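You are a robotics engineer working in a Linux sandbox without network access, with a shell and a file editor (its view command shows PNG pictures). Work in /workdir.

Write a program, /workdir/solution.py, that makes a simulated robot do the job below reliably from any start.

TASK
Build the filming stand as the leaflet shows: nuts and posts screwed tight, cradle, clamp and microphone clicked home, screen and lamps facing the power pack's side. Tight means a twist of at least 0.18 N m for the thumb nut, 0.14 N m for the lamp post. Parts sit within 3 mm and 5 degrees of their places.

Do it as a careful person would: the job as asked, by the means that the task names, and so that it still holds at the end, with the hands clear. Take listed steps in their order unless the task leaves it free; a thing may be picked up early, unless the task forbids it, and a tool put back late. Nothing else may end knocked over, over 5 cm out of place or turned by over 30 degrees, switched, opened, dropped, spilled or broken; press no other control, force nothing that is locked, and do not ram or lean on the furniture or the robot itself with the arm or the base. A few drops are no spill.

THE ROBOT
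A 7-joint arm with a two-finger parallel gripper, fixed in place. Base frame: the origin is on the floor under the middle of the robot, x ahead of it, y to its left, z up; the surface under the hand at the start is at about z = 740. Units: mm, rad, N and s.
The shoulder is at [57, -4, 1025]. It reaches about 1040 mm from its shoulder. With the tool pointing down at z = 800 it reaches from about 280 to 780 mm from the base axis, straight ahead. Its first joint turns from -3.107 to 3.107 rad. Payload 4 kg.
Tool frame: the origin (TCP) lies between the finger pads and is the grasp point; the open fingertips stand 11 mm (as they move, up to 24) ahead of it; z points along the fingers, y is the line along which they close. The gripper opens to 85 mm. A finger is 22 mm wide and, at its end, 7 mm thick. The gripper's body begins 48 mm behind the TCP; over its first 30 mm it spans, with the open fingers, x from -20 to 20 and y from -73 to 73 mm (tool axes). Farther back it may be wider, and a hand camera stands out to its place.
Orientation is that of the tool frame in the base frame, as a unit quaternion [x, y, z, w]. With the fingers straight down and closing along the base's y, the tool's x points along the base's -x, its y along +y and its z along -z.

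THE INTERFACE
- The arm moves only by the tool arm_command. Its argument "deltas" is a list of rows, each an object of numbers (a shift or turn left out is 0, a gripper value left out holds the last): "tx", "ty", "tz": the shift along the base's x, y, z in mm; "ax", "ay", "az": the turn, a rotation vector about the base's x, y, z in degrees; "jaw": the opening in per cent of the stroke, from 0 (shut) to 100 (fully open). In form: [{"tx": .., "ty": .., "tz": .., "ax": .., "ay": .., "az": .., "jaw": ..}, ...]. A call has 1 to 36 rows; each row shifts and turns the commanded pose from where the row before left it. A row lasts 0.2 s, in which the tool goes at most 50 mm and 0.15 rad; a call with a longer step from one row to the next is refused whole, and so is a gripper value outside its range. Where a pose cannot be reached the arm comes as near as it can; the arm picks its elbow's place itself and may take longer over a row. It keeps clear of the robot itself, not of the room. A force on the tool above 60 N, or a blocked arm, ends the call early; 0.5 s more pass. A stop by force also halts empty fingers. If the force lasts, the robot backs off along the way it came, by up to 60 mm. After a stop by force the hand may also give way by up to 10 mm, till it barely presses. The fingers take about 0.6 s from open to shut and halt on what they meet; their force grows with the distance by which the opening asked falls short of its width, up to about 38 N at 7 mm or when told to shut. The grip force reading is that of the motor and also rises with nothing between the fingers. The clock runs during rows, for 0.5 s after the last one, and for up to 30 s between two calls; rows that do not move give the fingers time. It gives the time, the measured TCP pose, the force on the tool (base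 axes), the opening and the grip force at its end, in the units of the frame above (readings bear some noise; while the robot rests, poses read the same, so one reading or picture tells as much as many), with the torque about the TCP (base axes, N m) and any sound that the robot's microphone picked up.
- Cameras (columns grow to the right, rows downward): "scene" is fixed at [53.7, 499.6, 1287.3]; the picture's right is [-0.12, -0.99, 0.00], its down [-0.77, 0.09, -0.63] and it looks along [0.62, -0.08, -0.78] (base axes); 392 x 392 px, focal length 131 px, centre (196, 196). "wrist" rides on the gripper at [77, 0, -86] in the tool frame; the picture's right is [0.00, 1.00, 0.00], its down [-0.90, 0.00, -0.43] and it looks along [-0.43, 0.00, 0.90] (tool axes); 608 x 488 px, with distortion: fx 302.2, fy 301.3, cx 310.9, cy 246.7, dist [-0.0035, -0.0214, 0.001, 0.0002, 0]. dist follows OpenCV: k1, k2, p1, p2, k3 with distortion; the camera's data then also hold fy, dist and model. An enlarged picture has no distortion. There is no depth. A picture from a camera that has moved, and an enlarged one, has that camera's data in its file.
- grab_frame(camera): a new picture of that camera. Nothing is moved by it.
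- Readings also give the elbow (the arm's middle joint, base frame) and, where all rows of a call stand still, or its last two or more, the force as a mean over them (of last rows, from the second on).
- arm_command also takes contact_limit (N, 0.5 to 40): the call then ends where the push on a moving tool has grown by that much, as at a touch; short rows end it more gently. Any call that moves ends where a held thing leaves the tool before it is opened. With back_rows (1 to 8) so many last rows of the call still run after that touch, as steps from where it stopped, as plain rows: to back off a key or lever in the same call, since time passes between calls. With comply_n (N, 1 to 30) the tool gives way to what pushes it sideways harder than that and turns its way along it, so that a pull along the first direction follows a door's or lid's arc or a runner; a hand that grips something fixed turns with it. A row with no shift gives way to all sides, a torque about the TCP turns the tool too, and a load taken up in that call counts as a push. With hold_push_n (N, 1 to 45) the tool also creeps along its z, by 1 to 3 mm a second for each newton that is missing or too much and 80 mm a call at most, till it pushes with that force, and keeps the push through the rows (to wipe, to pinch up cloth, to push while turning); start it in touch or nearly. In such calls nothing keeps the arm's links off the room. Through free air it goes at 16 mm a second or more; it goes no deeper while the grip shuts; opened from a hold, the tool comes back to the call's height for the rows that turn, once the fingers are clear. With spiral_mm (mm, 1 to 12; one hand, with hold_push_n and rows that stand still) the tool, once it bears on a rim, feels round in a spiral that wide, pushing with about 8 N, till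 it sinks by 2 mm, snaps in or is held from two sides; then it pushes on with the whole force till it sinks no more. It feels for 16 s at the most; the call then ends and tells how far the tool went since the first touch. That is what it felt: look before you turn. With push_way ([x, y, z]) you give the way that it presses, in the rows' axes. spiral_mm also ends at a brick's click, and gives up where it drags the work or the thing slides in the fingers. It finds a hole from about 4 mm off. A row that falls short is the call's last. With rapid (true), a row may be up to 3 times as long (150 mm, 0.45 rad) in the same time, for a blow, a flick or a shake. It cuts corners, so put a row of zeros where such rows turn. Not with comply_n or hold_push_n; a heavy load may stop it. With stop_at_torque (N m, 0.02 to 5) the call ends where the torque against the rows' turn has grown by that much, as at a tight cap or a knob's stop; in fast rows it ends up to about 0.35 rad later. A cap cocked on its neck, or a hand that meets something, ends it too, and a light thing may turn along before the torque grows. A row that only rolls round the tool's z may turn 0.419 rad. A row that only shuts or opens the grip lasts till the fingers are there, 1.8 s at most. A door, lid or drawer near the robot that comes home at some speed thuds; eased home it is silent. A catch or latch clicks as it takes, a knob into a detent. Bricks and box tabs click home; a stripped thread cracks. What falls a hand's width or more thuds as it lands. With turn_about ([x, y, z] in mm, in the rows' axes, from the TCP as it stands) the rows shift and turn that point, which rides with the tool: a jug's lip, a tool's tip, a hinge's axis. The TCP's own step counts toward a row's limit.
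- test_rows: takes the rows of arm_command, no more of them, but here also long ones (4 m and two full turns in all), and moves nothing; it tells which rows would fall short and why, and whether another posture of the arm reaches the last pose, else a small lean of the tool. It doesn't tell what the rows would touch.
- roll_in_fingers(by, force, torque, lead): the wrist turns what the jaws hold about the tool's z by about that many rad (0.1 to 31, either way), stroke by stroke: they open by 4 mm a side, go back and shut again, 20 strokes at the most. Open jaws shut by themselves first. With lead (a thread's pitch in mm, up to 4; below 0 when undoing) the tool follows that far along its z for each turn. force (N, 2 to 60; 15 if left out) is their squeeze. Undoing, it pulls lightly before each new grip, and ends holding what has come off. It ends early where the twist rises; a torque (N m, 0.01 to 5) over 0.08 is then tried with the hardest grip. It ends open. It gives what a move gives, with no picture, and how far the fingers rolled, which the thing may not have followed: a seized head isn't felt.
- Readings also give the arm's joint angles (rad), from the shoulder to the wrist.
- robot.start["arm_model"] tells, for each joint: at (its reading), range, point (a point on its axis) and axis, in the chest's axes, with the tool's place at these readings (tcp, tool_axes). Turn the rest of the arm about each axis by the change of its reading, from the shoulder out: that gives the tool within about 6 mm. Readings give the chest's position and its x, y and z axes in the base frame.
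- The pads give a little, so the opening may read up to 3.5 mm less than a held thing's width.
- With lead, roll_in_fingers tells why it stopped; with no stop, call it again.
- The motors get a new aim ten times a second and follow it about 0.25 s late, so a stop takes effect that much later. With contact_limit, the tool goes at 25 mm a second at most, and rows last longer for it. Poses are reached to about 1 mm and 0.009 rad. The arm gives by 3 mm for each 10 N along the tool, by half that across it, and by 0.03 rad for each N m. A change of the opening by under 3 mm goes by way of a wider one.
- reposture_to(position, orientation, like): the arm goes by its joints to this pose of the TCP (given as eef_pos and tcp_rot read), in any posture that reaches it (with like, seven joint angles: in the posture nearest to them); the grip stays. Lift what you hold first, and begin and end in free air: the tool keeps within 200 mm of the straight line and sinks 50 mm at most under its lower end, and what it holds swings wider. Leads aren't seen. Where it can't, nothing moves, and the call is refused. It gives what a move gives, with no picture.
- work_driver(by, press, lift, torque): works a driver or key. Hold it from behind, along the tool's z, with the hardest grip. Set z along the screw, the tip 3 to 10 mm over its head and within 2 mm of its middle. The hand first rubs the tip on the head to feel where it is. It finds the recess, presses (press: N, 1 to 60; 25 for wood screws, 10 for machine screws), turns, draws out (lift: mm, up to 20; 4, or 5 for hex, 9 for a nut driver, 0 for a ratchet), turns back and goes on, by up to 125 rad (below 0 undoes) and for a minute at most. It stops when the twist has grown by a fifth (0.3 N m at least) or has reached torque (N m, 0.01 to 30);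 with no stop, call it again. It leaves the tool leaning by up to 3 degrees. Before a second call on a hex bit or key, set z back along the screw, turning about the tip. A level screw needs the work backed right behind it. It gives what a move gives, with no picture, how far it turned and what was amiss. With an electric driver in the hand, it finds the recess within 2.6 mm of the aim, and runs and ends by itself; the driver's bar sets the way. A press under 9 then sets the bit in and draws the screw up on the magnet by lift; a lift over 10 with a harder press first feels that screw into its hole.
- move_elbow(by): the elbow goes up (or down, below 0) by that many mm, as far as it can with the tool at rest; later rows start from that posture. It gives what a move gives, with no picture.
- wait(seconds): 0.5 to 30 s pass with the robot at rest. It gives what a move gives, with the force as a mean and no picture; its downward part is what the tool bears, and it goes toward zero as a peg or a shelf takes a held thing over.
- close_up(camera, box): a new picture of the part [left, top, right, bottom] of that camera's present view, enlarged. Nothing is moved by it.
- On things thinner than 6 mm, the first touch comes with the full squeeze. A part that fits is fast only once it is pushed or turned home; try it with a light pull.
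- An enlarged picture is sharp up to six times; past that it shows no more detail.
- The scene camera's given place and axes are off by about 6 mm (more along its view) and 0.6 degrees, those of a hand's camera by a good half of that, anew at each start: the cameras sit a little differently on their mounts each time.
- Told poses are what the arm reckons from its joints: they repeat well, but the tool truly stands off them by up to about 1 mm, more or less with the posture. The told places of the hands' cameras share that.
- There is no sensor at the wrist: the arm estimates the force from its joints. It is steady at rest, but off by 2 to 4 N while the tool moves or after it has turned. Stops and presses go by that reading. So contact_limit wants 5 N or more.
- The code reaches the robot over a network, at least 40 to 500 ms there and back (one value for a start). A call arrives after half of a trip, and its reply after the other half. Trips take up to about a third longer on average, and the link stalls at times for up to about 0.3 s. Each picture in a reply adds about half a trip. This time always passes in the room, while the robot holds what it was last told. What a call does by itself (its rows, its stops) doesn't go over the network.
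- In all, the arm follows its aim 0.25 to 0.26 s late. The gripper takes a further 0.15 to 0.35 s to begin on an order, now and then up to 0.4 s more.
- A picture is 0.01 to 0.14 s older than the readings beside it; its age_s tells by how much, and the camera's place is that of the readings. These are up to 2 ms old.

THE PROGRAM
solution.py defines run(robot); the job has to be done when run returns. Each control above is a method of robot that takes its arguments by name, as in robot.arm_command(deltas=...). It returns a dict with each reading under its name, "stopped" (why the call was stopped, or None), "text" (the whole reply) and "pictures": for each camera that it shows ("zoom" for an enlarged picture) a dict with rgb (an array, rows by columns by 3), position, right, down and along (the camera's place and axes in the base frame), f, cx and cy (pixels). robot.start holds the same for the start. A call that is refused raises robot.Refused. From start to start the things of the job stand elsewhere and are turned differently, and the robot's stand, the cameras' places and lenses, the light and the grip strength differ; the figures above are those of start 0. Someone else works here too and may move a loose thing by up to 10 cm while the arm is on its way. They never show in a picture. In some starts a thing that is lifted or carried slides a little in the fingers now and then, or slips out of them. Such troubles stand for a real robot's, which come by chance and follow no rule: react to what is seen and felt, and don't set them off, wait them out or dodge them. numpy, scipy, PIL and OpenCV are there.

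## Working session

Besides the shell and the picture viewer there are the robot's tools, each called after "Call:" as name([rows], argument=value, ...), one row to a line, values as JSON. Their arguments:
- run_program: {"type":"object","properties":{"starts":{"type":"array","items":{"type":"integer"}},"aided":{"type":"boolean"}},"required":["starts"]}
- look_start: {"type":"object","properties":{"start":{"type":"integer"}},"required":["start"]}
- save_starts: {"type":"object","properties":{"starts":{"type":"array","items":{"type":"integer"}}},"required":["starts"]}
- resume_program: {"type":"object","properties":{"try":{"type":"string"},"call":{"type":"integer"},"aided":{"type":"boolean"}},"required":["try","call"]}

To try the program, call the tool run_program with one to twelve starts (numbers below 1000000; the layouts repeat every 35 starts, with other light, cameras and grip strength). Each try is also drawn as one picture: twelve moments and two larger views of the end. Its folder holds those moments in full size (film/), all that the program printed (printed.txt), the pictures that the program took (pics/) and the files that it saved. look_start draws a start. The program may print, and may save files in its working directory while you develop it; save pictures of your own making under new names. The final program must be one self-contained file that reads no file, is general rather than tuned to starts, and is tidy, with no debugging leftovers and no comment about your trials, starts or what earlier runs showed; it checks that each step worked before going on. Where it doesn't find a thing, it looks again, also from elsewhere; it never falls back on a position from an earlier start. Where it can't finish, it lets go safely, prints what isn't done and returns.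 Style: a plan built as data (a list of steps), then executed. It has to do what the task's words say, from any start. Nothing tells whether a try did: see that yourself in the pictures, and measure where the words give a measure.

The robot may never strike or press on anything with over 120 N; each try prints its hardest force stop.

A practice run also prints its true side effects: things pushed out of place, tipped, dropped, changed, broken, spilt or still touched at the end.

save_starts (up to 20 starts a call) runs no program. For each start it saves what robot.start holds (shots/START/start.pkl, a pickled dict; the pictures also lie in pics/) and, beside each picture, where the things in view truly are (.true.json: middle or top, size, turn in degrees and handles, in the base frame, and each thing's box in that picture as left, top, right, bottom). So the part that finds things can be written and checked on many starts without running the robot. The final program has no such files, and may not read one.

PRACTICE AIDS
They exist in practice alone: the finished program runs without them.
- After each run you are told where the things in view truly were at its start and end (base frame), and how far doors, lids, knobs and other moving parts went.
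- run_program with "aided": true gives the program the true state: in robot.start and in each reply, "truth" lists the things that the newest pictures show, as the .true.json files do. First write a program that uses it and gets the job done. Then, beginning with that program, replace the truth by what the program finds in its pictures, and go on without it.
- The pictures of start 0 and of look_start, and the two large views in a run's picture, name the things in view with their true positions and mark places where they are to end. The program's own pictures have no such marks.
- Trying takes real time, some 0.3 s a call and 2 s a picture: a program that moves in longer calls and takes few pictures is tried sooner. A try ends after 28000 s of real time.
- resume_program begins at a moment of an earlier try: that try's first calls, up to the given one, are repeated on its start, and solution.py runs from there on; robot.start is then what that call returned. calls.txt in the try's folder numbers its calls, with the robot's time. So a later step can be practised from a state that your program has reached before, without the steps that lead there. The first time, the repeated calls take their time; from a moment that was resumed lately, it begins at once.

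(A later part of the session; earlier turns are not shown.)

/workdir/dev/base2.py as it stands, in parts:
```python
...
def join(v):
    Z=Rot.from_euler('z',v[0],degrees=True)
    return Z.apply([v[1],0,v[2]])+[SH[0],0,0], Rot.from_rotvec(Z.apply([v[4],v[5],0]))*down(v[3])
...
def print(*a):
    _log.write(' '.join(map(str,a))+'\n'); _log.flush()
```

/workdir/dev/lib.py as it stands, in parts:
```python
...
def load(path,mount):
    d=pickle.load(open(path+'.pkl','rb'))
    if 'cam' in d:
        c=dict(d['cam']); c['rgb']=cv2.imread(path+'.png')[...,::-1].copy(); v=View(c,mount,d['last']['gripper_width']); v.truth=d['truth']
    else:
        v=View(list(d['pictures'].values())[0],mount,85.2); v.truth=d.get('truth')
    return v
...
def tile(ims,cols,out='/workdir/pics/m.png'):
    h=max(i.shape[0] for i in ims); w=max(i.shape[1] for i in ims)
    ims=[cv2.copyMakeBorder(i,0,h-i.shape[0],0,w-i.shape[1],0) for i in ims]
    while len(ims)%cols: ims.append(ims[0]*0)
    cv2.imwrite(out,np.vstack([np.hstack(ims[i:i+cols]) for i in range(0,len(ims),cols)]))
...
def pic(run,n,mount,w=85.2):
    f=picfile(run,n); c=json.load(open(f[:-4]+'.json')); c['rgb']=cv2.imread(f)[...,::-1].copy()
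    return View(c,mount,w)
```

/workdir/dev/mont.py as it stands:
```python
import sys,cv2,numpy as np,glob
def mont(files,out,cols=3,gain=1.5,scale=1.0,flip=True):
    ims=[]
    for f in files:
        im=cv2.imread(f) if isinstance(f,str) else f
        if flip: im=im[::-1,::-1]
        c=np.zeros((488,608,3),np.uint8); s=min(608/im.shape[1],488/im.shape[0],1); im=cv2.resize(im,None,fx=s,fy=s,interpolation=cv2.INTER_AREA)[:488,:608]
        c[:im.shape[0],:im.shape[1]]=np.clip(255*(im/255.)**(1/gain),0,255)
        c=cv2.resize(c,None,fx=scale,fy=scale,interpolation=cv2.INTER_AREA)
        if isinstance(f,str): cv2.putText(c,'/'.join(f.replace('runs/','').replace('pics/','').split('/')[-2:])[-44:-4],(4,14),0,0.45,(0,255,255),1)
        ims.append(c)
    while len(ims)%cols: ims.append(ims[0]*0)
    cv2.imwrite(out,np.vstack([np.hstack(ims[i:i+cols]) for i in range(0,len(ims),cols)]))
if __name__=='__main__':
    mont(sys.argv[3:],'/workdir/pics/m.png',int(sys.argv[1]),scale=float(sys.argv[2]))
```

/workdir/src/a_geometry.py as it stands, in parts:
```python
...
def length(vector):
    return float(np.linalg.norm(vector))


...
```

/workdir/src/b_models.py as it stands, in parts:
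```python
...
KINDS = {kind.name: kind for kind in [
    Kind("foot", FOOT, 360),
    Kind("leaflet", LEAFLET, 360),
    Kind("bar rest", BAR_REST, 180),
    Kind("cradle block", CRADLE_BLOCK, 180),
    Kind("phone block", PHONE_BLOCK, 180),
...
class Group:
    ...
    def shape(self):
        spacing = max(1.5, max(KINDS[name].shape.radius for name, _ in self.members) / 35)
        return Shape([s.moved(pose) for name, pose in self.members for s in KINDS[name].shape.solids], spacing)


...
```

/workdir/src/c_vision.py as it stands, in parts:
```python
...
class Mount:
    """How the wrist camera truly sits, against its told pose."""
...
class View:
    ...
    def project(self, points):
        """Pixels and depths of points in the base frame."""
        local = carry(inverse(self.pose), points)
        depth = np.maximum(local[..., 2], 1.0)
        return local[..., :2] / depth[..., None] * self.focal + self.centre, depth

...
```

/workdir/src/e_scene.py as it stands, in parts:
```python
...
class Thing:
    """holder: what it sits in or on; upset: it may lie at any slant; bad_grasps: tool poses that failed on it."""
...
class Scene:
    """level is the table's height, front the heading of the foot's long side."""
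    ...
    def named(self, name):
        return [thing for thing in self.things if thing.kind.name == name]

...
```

```bash
cd /workdir && for r in runs/015_*; do echo == $r; grep -E "DROP|TROUBLE|GONE" $r/log.txt | cut -c1-330 | sed -e "s/'box'.*//" ; done | cut -c1-260 | head -60; cat dev/lib.py; cat dev/pp.py
```

```text
== runs/015_start12
[52 128] DROP filter 3 2 {'name': 'warm filter', 'centre': [553.0, 382.0, 749.0], 'size': [50.0, 2.0, 58.0], 'yaw': 21.0, 'tilt': 96, 'foot_top_z': [738.0, 759.0]}
[78 179] DROP filter 1 2 {'name': 'warm filter', 'centre': [774.0, 196.0, 775.0], 'size': [50.0, 2.0, 58.0], 'yaw': -45.0, 'tilt': 2, 'foot_top_z': [746.0, 805.0]}
[105 241] DROP phone 3 2 {'name': 'filming phone', 'centre': [334.0, 589.0, 760.0], 'size': [122.0, 8.0, 57.0], 'yaw': -47.0, 'tilt': 55, 'foot_top_z': [740.0, 781.0]}
[107 244]   GONE cradle
[123 275] DROP microphone 2 2 None
[149 329] DROP lamp 3 3 {'name': 'video lamp', 'centre': [504.0, 69.0, 757.0], 'size': [56.0, 34.0, 48.0], 'yaw': -87.0, 'tilt': 90, 'foot_top_z': [740.0, 773.0]}
[155 343]   GONE lamp
[171 374] DROP clamp 1 3 None
[193 416] DROP lamp post 4 3 {'name': 'lamp post', 'centre': [370.0, 406.0, 782.0], 'size': [23.0, 23.0, 56.0], 'yaw': -81.0, 'tilt': 0, 'foot_top_z': [754.0, 809.0]}
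[209 448] DROP lamp post 1 3 {'name': 'lamp post', 'centre': [771.0, -281.0, 12.0], 'size': [23.0, 23.0, 56.0], 'yaw': -116.0, 'tilt': 90, 'foot_top_z': [-3.0, 26.0]}
[231 490] DROP windscreen 0 3 {'name': 'foam windscreen', 'centre': [276.0, 357.0, 755.0], 'size': [30.0, 30.0, 31.0], 'yaw': 139.0, 'tilt': 0, 'foot_top_z': [740.0, 771.0]}
[253 532] DROP spacer 1 3 {'name': 'spacer tube', 'centre': [212.0, 327.0, 757.0], 'size': [22.0, 22.0, 35.0], 'yaw': -60.0, 'tilt': 0, 'foot_top_z': [740.0, 775.0]}
[275 574] DROP spacer 4 3 {'name': 'spacer tube', 'centre': [315.0, 210.0, 757.0], 'size': [22.0, 22.0, 35.0], 'yaw': -12.0, 'tilt': 180, 'foot_top_z': [740.0, 775.0]}
[277 578]   GONE remote
[299 623] DROP thumb nut 5 3 {'name': 'thumb nut', 'centre': [364.0, 461.0, 747.0], 'size': [28.0, 28.0, 15.0], 'yaw': 152.0, 'tilt': 0, 'foot_top_z': [740.0, 755.0]}
[321 667] DROP thumb nut 8 3 {'name': 'thumb nut', 'centre': [383.0, 439.0, 761.0], 'size': [28.0, 28.0, 15.0], 'yaw': -118.0, 'tilt': 0, 'foot_top_z': [754.0, 769.0]}
[343 710] DROP power pack 3 3 {'name': 'power pack', 'centre': [664.0, 141.0, 752.0], 'size': [80.0, 30.0, 24.0], 'yaw': 7.0, 'tilt': 0, 'foot_top_z': [740.0, 764.0]}
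[365 757] DROP cross bar 6 3 {'name': 'cross bar', 'centre': [504.0, 401.0, 766.0], 'size': [326.0, 30.0, 17.0], 'yaw': -7.0, 'tilt': 10, 'foot_top_z': [742.0, 790.0]}
== runs/015_start17
[52 135] DROP filter 0 2 {'name': 'warm filter', 'centre': [715.0, 106.0, 741.0], 'size': [50.0, 2.0, 58.0], 'yaw': -59.0, 'tilt': 90, 'foot_top_z': [740.0, 742.0]}
[78 189] DROP filter 0 2 {'name': 'warm filter', 'centre': [720.0, 203.0, 775.0], 'size': [50.0, 2.0, 58.0], 'yaw': -57.0, 'tilt': 0, 'foot_top_z': [746.0, 804.0]}
[105 256] DROP phone 5 2 {'name': 'filming phone', 'centre': [367.0, 523.0, 768.0], 'size': [122.0, 8.0, 57.0], 'yaw': -78.0, 'tilt': 0, 'foot_top_z': [740.0, 797.0]}
[127 301] DROP cradle 7 2 {'name': 'phone cradle', 'centre': [386.0, 392.0, 780.0], 'size': [138.0, 22.0, 52.0], 'yaw': -108.0, 'tilt': 0, 'foot_top_z': [754.0, 806.0]}
[149 347] DROP microphone 3 2 {'name': 'microphone', 'centre': [295.0, 447.0, 750.0], 'size': [19.0, 19.0, 49.0], 'yaw': -129.0, 'tilt': 90, 'foot_top_z': [736.0, 763.0]}
[176 414] DROP lamp 12 4 {'name': 'video lamp', 'centre': [574.0, 343.0, 783.0], 'size': [56.0, 34.0, 48.0], 'yaw': 180.0, 'tilt': 0, 'foot_top_z': [759.0, 807.0]}
[202 474] DROP lamp 6 3 {'name': 'video lamp', 'centre': [503.0, 191.0, 767.0], 'size': [56.0, 34.0, 48.0], 'yaw': 85.0, 'tilt': 90, 'foot_top_z': [739.0, 795.0]}
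[224 522] DROP clamp 6 3 {'name': 'top clamp', 'centre': [327.0, 534.0, 749.0], 'size': [50.0, 17.0, 23.0], 'yaw': -49.0, 'tilt': 90, 'foot_top_z': [740.0, 757.0]}
[246 569] DROP lamp post 0 3 {'name': 'lamp post', 'centre': [406.0, 130.0, 768.0], 'size': [23.0, 23.0, 56.0], 'yaw': 92.0, 'tilt': 0, 'foot_top_z': [740.0, 795.0]}
[268 616] DROP lamp post 7 3 {'name': 'lamp post', 'centre': [545.0, 187.0, 768.0], 'size': [23.0, 23.0, 56.0], 'yaw': -72.0, 'tilt': 0, 'foot_top_z': [740.0, 795.0]}
[290 664] DROP windscreen 7 3 {'name': 'foam windscreen', 'centre': [331.0, 430.0, 762.0], 'size': [30.0, 30.0, 31.0], 'yaw': -144.0, 'tilt': 118, 'foot_top_z': [736.0, 787.0]}
[312 710] DROP spacer 5 3 {'name': 'spacer tube', 'centre': [345.0, 387.0, 771.0], 'size': [22.0, 22.0, 35.0], 'yaw': 23.0, 'tilt': 0, 'foot_top_z': [754.0, 789.0]}
[334 759] DROP spacer 1 3 {'name': 'spacer tube', 'centre': [368.0, 674.0, 757.0], 'size': [22.0, 22.0, 35.0], 'yaw': 107.0, 'tilt': 0, 'foot_top_z': [740.0, 775.0]}
[356 808] DROP remote 4 3 {'name': 'shutter remote', 'centre': [480.0, 63.0, 747.0], 'size': [30.0, 30.0, 15.0], 'yaw': -170.0, 'tilt': 180, 'foot_top_z': [740.0, 755.0]}
[378 856] DROP thumb nut 3 3 {'name': 'thumb nut', 'centre': [354.0, 230.0, 747.0], 'size': [28.0, 28.0, 15.0], 'yaw': 127.0, 'tilt': 0, 'foot_top_z': [740.0, 755.0]}
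[400 901] DROP thumb nut 2 3 {'name': 'thumb nut', 'centre': [302.0, 275.0, 747.0], 'size': [28.0, 28.0, 15.0], 'yaw': -28.0, 'tilt': 0, 'foot_top_z': [740.0, 755.0]}
[422 948] DROP power pack 5 3 {'name': 'power pack', 'centre': [464.0, 234.0, 766.0], 'size': [80.0, 30.0, 24.0], 'yaw': -164.0, 'tilt': 0, 'foot_top_z': [754.0, 778.0]}
[444 992] DROP cross bar 3 3 {'name': 'cross bar', 'centre': [513.0, 406.0, 759.0], 'size': [326.0, 30.0, 17.0], 'yaw': -47.0, 'tilt': 0, 'foot_top_z': [751.0, 768.0]}
== runs/015_start2
[52 134] DROP filter 0 2 {'name': 'warm filter', 'centre': [703.0, 291.0, 741.0], 'size': [50.0, 2.0, 58.0], 'yaw': -48.0, 'tilt': 90, 'foot_top_z': [740.0, 742.0]}
[78 188] DROP filter 1 2 {'name': 'warm filter', 'centre': [643.0, 355.0, 741.0], 'size': [50.0, 2.0, 58.0], 'yaw': -46.0, 'tilt': 90, 'foot_top_z': [740.0, 742.0]}
[105 253] DROP phone 1 2 {'name': 'filming phone', 'centre': [312.0, 636.0, 752.0], 'size': [122.0, 8.0, 57.0], 'yaw': -39.0, 'tilt': 75, 'foot_top_z': [740.0, 764.0]}
[113 267] TROUBLE the fingers missed the cradle
[137 314] DROP microphone 5 2 {'name': 'microphone', 'centre': [357.0, 444.0, 764.0], 'size': [19.0, 19.0, 49.0], 'yaw': -119.0, 'tilt': 90, 'foot_top_z': [750.0, 777.0]}
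[163 364] DROP lamp 4 3 {'name': 'video lamp', 'centre': [324.0, 362.0, 764.0], 'size': [56.0, 34.0, 48.0], 'yaw': -50.0, 'tilt': 69, 'foot_top_z': [740.0, 789.0]}
[190 426] DROP lamp 4 3 {'name': 'video lamp', 'centre': [693.0, 299.0, 766.0], 'size': [56.0, 34.0, 48.0], 'yaw': -73.0, 'tilt': 0, 'foot_top_z': [742.0, 790.0]}
[212 477] DROP clamp 9 3 {'name': 'top clamp', 'centre': [236.0, 538.0, 751.0], 'size': [50.0, 17.0, 23.0], 'yaw': -64.0, 'tilt': 0, 'foot_top_z': [740.0, 763.0]}
[234 523] DROP lamp post 1 3 {'name': 'lamp post', 'centre': [645.0, 160.0, 768.0], 'size': [23.0, 23.0, 56.0], 'yaw': 164.0, 'tilt': 0, 'foot_top_z': [740.0, 795.0]}
[256 567] DROP lamp post 0 3 {'name': 'lamp post', 'centre': [700.0, 182.0, 768.0], 'size': [23.0, 23.0, 56.0], 'yaw': 74.0, 'tilt': 0, 'foot_top_z': [740.0, 795.0]}
[278 613] DROP windscreen 2 3 {'name': 'foam windscreen', 'centre': [205.0, 469.0, 755.0], 'size': [30.0, 30.0, 31.0], 'yaw': 72.0, 'tilt': 0, 'foot_top_z': [740.0, 771.0]}
[300 659] DROP spacer 2 3 {'name': 'spacer tube', 'centre': [370.0, 327.0, 757.0], 'size': [22.0, 22.0, 35.0], 'yaw': 165.0, 'tilt': 0, 'foot_top_z': [740.0, 775.0]}
[322 704] DROP spacer 5 3 {'name': 'spacer tube', 'centre': [270.0, 435.0, 757.0], 'size': [22.0, 22.0, 35.0], 'yaw': 143.0, 'tilt': 0, 'foot_top_z': [740.0, 775.0]}
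[344 750] DROP remote 2 3 {'name': 'shutter remote', 'centre': [460.0, 142.0, 747.0], 'size': [30.0, 30.0, 15.0], 'yaw': 78.0, 'tilt': 0, 'foot_top_z': [740.0, 755.0]}
[366 796] DROP thumb nut 0 3 {'name': 'thumb nut', 'centre': [69.0, 509.0, 747.0], 'size': [28.0, 28.0, 15.0], 'yaw': -133.0, 'tilt': 0, 'foot_top_z': [740.0, 755.0]}
[388 842] DROP thumb nut 2 3 {'name': 'thumb nut', 'centre': [382.0, 228.0, 753.0], 'size': [28.0, 28.0, 15.0], 'yaw': 60.0, 'tilt': 90, 'foot_top_z': [735.0, 771.0]}
[410 887] DROP power pack 3 3 {'name': 'power pack', 'centre': [509.0, 290.0, 752.0], 'size': [80.0, 30.0, 24.0], 'yaw': -125.0, 'tilt': 0, 'foot_top_z': [740.0, 764.0]}
[432 931] DROP cross bar 7 3 {'name': 'cross bar', 'centre': [457.0, 440.0, 762.0], 'size': [326.0, 30.0, 17.0], 'yaw': -87.0, 'tilt': 0, 'foot_top_z': [754.0, 771.0]}
== runs/015_start21
[53 133] DROP filter 6 2 {'name': 'warm filter', 'centre': [447.0, 298.0, 761.0], 'size': [50.0, 2.0, 58.0], 'yaw': -99.0, 'tilt': 90, 'foot_top_z': [760.0, 762.0]}
[79 183] DROP filter 5 2 {'name': 'warm filter', 'centre': [492.0, 130.0, 741.0], 'size': [50.0, 2.0, 58.0], 'yaw': -117.0, 'tilt': 90, 'foot_top_z': [740.0, 742.0]}
import glob,pickle,json,os,sys,time
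for _f in sorted(glob.glob('/workdir/src/[a-f]_*.py')): exec(compile(open(_f).read(),_f,'exec'))
np.set_printoptions(suppress=True,linewidth=200,precision=2)
sys.path.insert(0,'/workdir/dev')
from mont import mont
def load(path,mount):
    d=pickle.load(open(path+'.pkl','rb'))
    if 'cam' in d:
        c=dict(d['cam']); c['rgb']=cv2.imread(path+'.png')[...,::-1].copy(); v=View(c,mount,d['last']['gripper_width']); v.truth=d['truth']
    else:
        v=View(list(d['pictures'].values())[0],mount,85.2); v.truth=d.get('truth')
    return v
def draw(v,items,scale=2,fing=True):
    im=cv2.resize(v.rgb[...,::-1],None,fx=scale,fy=scale,interpolation=cv2.INTER_CUBIC)
    im=np.clip(255*(im/255.)**(1/1.6),0,255).astype(np.uint8)
    for sh,pose in items:
        t=Trace(v,sh,pose,1,v.fingers if fing else ())
        if not t.share: continue
        for p,h in zip(t.pixels,t.hits()):
            cv2.circle(im,tuple(np.round(((p+.5)*scale-.5)*16).astype(int)),16,(0,255,0) if h>.5 else (0,0,255),-1,cv2.LINE_AA,4)
    return im[::-1,::-1].copy()
def tile(ims,cols,out='/workdir/pics/m.png'):
    h=max(i.shape[0] for i in ims); w=max(i.shape[1] for i in ims)
    ims=[cv2.copyMakeBorder(i,0,h-i.shape[0],0,w-i.shape[1],0) for i in ims]
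    while len(ims)%cols: ims.append(ims[0]*0)
    cv2.imwrite(out,np.vstack([np.hstack(ims[i:i+cols]) for i in range(0,len(ims),cols)]))
def rect(v,frame,xs,ys,ppm,grid=10):
    X,Y=np.meshgrid(np.arange(xs[0],xs[1],1/ppm),np.arange(ys[1],ys[0],-1/ppm))
    px,_=v.project(carry(frame,np.stack([X,Y,0*X],-1)))
    im=cv2.remap(v.rgb[...,::-1],px.astype(np.float32),None,cv2.INTER_CUBIC)
    im=np.clip(255*(im/255.)**(1/1.7),0,255).astype(np.uint8)
    gx=np.arange(np.ceil(xs[0]/grid)*grid,xs[1],grid); gy=np.arange(np.ceil(ys[0]/grid)*grid,ys[1],grid)
    for x in gx:
        cv2.putText(im,f'{x:g}',(int((x-xs[0])*ppm)-8,10),0,0.35,(0,255,255))
        for y in gy: cv2.drawMarker(im,(int(round((x-xs[0])*ppm)),int(round((ys[1]-y)*ppm))),(255,255,0),cv2.MARKER_CROSS,4)
    for y in gy: cv2.putText(im,f'{y:g}',(0,int((ys[1]-y)*ppm)+4),0,0.35,(0,255,255))
    return im
def calib(items,mount,reach=5,fix=None):
    """items: [shape,pose,views,spread]"""
    n=len(items); strayed=np.zeros(6*n+6); spread=np.r_[np.hstack([i[3] for i in items]),4,4,4,.6,.6,.6]
    for blur in blurs(reach)+[.3]:
        terms=[]
        for k,(sh,pose,views,_) in enumerate(items):
            for v in views:
                t=Trace(v,sh,pose,3*blur,v.fingers)
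                if not t.share: continue
                L=np.zeros((len(t.points),6*n+6)); L[:,6*k:6*k+6]=leverage(t,pose); L[:,-6:]=-leverage(t,v.pose); terms.append((t,L))
        ch=solve(terms,spread,strayed,blur); strayed+=ch
        for k in range(n): items[k][1]=items[k][1]@nudge(ch[6*k:6*k+6])
        mount.pose=mount.pose@nudge(ch[-6:])
def vec(p): return np.r_[p[:3,3],rotation_vector(p)]
NAMES={'stand foot':(FOOT,0,0),'shutter remote':(REMOTE,0,0),'power pack':(PACK,0,0),'spacer tube':(SPACER,0,0),'cross bar':(BAR,0,0),'thumb nut':(NUT,0,0),'lamp post':(POST,0,0),'phone cradle':(CRADLE,0,7),'video lamp':(LAMP,2.8,0),'filming phone':(PHONE,0,0),'warm filter':(FILTER,0,0),'top clamp':(CLAMP,0,8),'microphone':(MICROPHONE,0,9),'foam windscreen':(WINDSCREEN,0,0)}
def truth(s):
    T={}
    L=[t for f in glob.glob(f'/workdir/shots/{s%35}/pics/*.true.json') for t in json.load(open(f))['things']]
    L+=[t for f in glob.glob(f'/workdir/runs/007_start{s%35}/*.pkl') for t in pickle.load(open(f,'rb'))['truth'] or []]
    for t in L: T[(t['name'],tuple(t.get('centre',t.get('top'))))]=t
    return list(T.values())
def tpose(t):
    sh,dy,dz=NAMES[t['name']]
    return shift(*t['centre'][:2],t['foot_top_z'][0]+dz)@turn(z=t['yaw'])@shift(y=dy)
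def log(*a): pass
def brief(p): return np.r_[p[:3, 3], heading(p[:3, 0]), angle_between(p[:3, 2], [0, 0, 1])].round(1)
def picfile(run,n):
    calls=[int(l.split()[0]) for l in open(f'/workdir/runs/{run}/calls.txt') if 'close_up' in l]
    F=sorted(glob.glob(f'/workdir/runs/{run}/pics/*_zoom.png'),key=lambda f:int(os.path.basename(f).split('_')[0]))
    return F[calls[-len(F):].index(n)]
def pic(run,n,mount,w=85.2):
    f=picfile(run,n); c=json.load(open(f[:-4]+'.json')); c['rgb']=cv2.imread(f)[...,::-1].copy()
    return View(c,mount,w)
"""pp.py COLS SCALE run n n run n ... : the program's pictures by call number"""
exec(open('/workdir/dev/lib.py').read())
cols=int(sys.argv[1]); sc=float(sys.argv[2]); ims=[]
for a in sys.argv[3:]:
    if 'start' in a: run=a; continue
    im=cv2.imread(picfile(run,int(a)))[::-1,::-1]; im=np.clip(255*(im/255.)**(1/1.4),0,255).astype(np.uint8)
    im=cv2.resize(im,(int(608*sc),int(488*sc)),interpolation=cv2.INTER_AREA); cv2.putText(im,run[4:]+' '+a,(4,14),0,.45,(0,255,255)); ims.append(im)
tile(ims,cols)
```

```bash
cd /workdir && cat > dev/drops.py <<'EOF'
exec(open('/workdir/dev/lib.py').read())
DROPS=[]
for r in sorted(glob.glob('/workdir/runs/015_*')):
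    for d in pickle.load(open(r+'/drops.pkl','rb')):
        d['run']=os.path.basename(r); d['i']=len(DROPS); DROPS.append(d)
def dviews(d,which):
    m=Mount(); m.pose=d['mount']; return [pic(d['run'],n,m) for n in d[which]]
def dscene(d):
    sc=Scene(); sc.level=d['level']; sc.front=d['front']; sc.things=[Thing(KINDS[n],p) for n,p,h in d['things']]
    for t,x in zip(sc.things,d['things']): t.holder=None if x[2] is None else sc.things[x[2]]
    sc.named('foot')[0].fitted=True
    return sc
EOF
cat > /tmp/a.py <<'EOF'
exec(open('/workdir/dev/drops.py').read())
for k in sorted({d['kind'] for d in DROPS}):
    print(k, ' | '.join(f"#{d['i']} "+(f"d{length((d['truth']['centre']-d['place'])[:2]):.0f} t{d['truth']['tilt']} z{d['truth']['centre'][2]-740:.0f}" if 'truth' in d else 'None') for d in DROPS if d['kind']==k))
EOF
python3 /tmp/a.py; grep -h -E "TROUBLE|GONE" runs/015_*/log.txt
```

```text
clamp #5 None | #22 d90 t90 z9 | #39 d67 t0 z11 | #56 d108 t0 z11 | #73 None
cradle #18 d29 t0 z40 | #70 d32 t3 z36 | #86 d102 t68 z17
cross bar #14 d21 t10 z26 | #32 d40 t0 z19 | #49 d23 t0 z22 | #66 d74 t0 z19 | #82 d42 t3 z23 | #99 d34 t0 z19
filter #0 d79 t96 z9 | #1 d105 t2 z35 | #15 d70 t90 z1 | #16 d53 t0 z35 | #33 d65 t90 z1 | #34 d56 t90 z1 | #50 d26 t90 z21 | #51 d99 t90 z1 | #67 d39 t69 z11 | #68 d32 t76 z20 | #83 d71 t90 z1 | #84 d75 t90 z1
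lamp #4 d126 t90 z17 | #20 d63 t0 z43 | #21 d125 t90 z27 | #37 d37 t69 z24 | #38 d86 t0 z26 | #54 d64 t90 z19 | #55 d81 t0 z24 | #72 d10 t0 z24 | #88 d103 t90 z17 | #89 d66 t0 z24
lamp post #6 d87 t0 z42 | #7 d479 t90 z-728 | #23 d20 t0 z28 | #24 d121 t0 z28 | #40 d79 t0 z28 | #41 d41 t0 z28 | #57 d107 t0 z42 | #58 d124 t0 z47 | #74 d42 t98 z29 | #75 d46 t90 z12 | #90 d50 t100 z28 | #91 d64 t0 z28
microphone #3 None | #19 d88 t90 z10 | #36 d70 t90 z24 | #53 d83 t90 z9 | #71 None | #87 None
phone #2 d92 t55 z20 | #17 d69 t0 z28 | #35 d65 t75 z12 | #52 d135 t73 z13 | #69 d78 t0 z28 | #85 d104 t7 z35
power pack #13 d96 t0 z12 | #31 d78 t0 z26 | #48 d105 t0 z12 | #65 d276 t0 z31 | #81 d104 t0 z12 | #98 d100 t0 z12
remote #28 d155 t180 z7 | #45 d104 t0 z7 | #62 d33 t90 z14 | #95 d76 t0 z7
spacer #9 d74 t0 z17 | #10 d201 t180 z17 | #26 d90 t0 z31 | #27 d87 t0 z17 | #43 d82 t0 z17 | #44 d106 t0 z17 | #60 d137 t90 z10 | #61 d114 t90 z10 | #77 d50 t0 z17 | #78 d90 t90 z10 | #93 d126 t90 z10 | #94 d34 t0 z17
thumb nut #11 d25 t0 z7 | #12 d99 t0 z21 | #29 d92 t0 z7 | #30 d89 t0 z7 | #46 d39 t0 z7 | #47 d65 t90 z13 | #63 d79 t180 z7 | #64 d83 t0 z21 | #79 d84 t90 z13 | #80 d64 t0 z7 | #96 d132 t90 z13 | #97 d87 t0 z21
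windscreen #8 d32 t0 z15 | #25 d90 t118 z22 | #42 d109 t0 z15 | #59 d93 t0 z15 | #76 d79 t133 z16 | #92 d34 t0 z15
[107 244]   GONE cradle
[155 343]   GONE lamp
[277 578]   GONE remote
[113 267] TROUBLE the fingers missed the cradle
[113 249] TROUBLE the fingers missed the cradle
[149 355]   GONE lamp
[306 693] TROUBLE something is in the way to the remote
[200 418] TROUBLE something is in the way to the clamp
```

```bash
cd /workdir && cat > dev/dv.py <<'EOF'
"""dv.py COLS which idx... : cropped close pictures of drops"""
exec(open('/workdir/dev/drops.py').read())
cols=int(sys.argv[1]); ims=[]
for a in sys.argv[3:]:
    d=DROPS[int(a)]
    for j in map(int,sys.argv[2]):
        v=dviews(d,'close')[j]; p,dep=v.project(np.array([d['truth']['centre']])); r=min(1.5*KINDS[d['kind']].shape.radius+5,95)*v.focal/dep[0]
        M=np.array([[r/130,0,p[0,0]-r],[0,r/130,p[0,1]-r]]); im=cv2.warpAffine(v.rgb[...,::-1],M,(260,260),flags=cv2.WARP_INVERSE_MAP|cv2.INTER_CUBIC)[::-1,::-1]
        im=np.clip(255*(im/255.)**(1/1.4),0,255).astype(np.uint8).copy(); cv2.putText(im,f"#{a} {d['kind']}",(4,14),0,.45,(0,0,255)); ims.append(im)
tile(ims,cols)
EOF
python3 dev/dv.py 6 012 4 21 37 54 88 75 74 25 76 28
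```

```text
(no output)
```

View /workdir/pics/m.png

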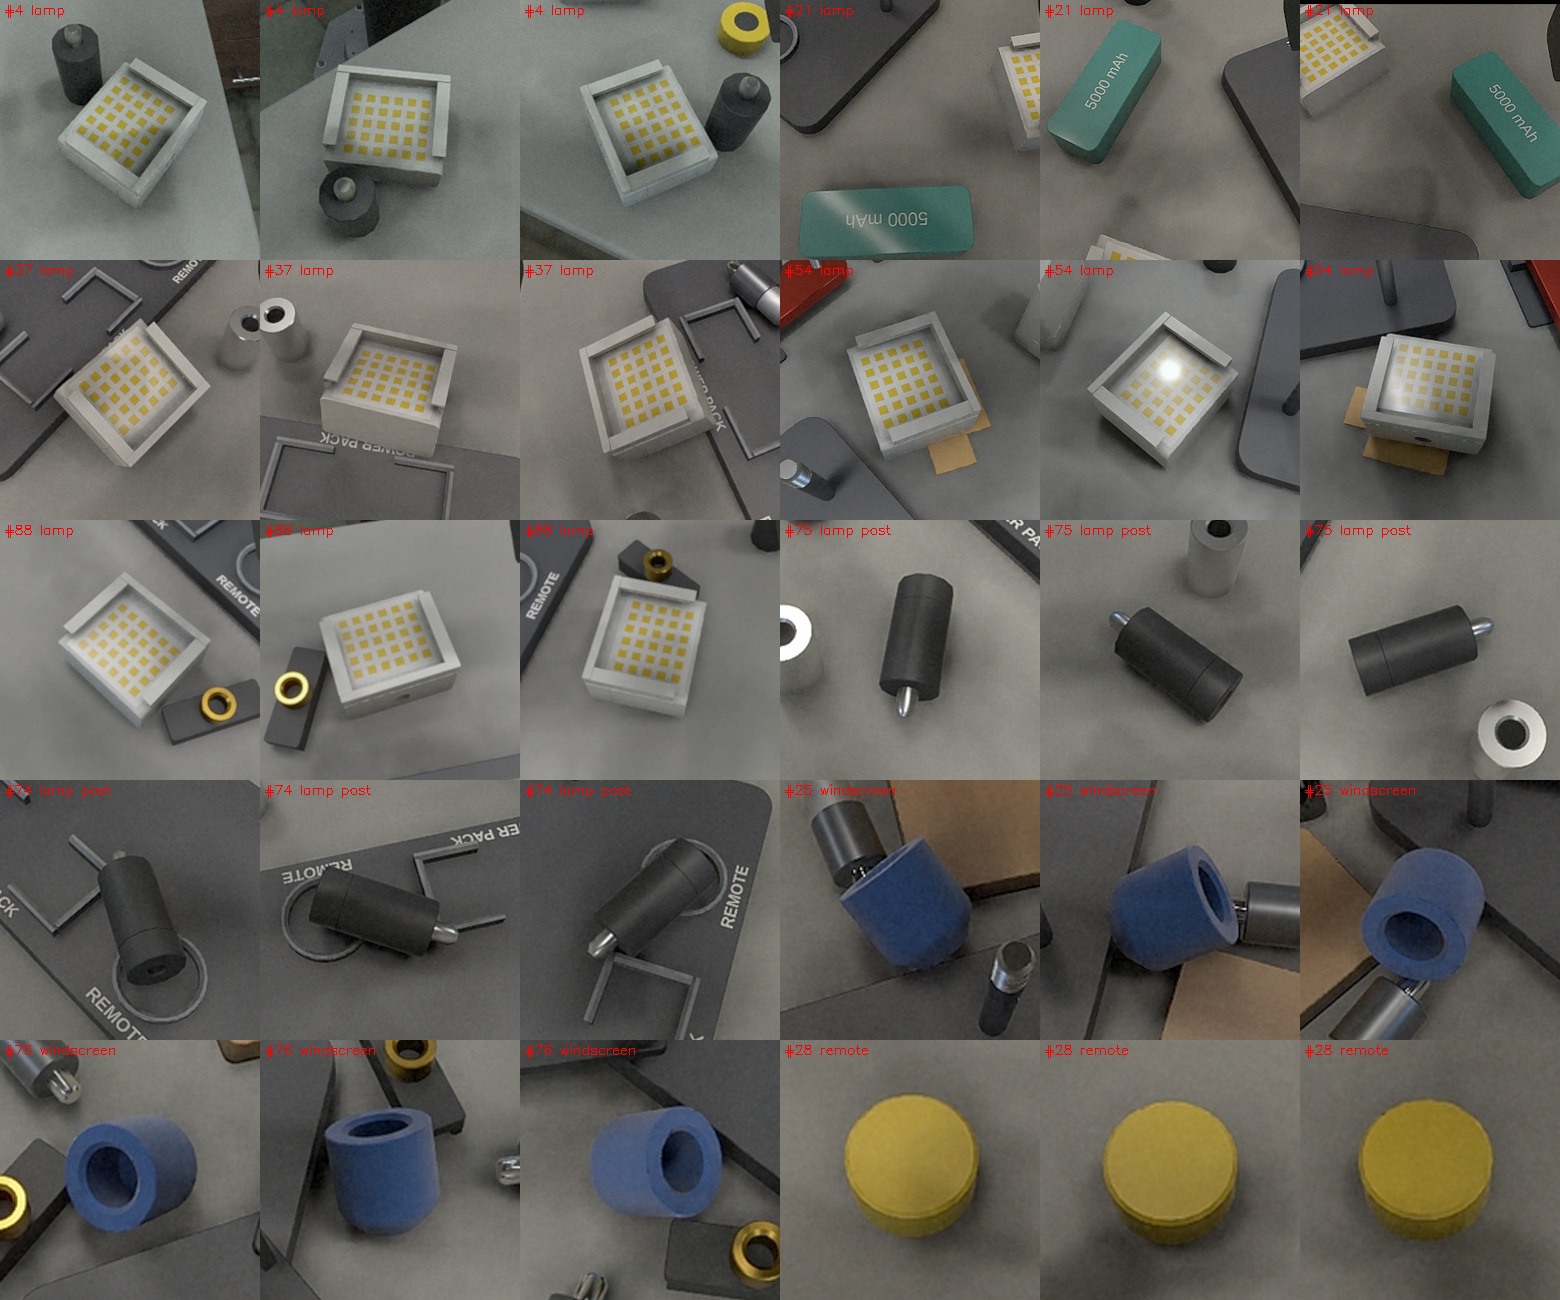

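```bash
cd /workdir && python3 dev/dv.py 6 01 22 86 18 0 50 67 33 19 36 2 35 52 65 62 60 47 63 14
```

```text
(no output)
```

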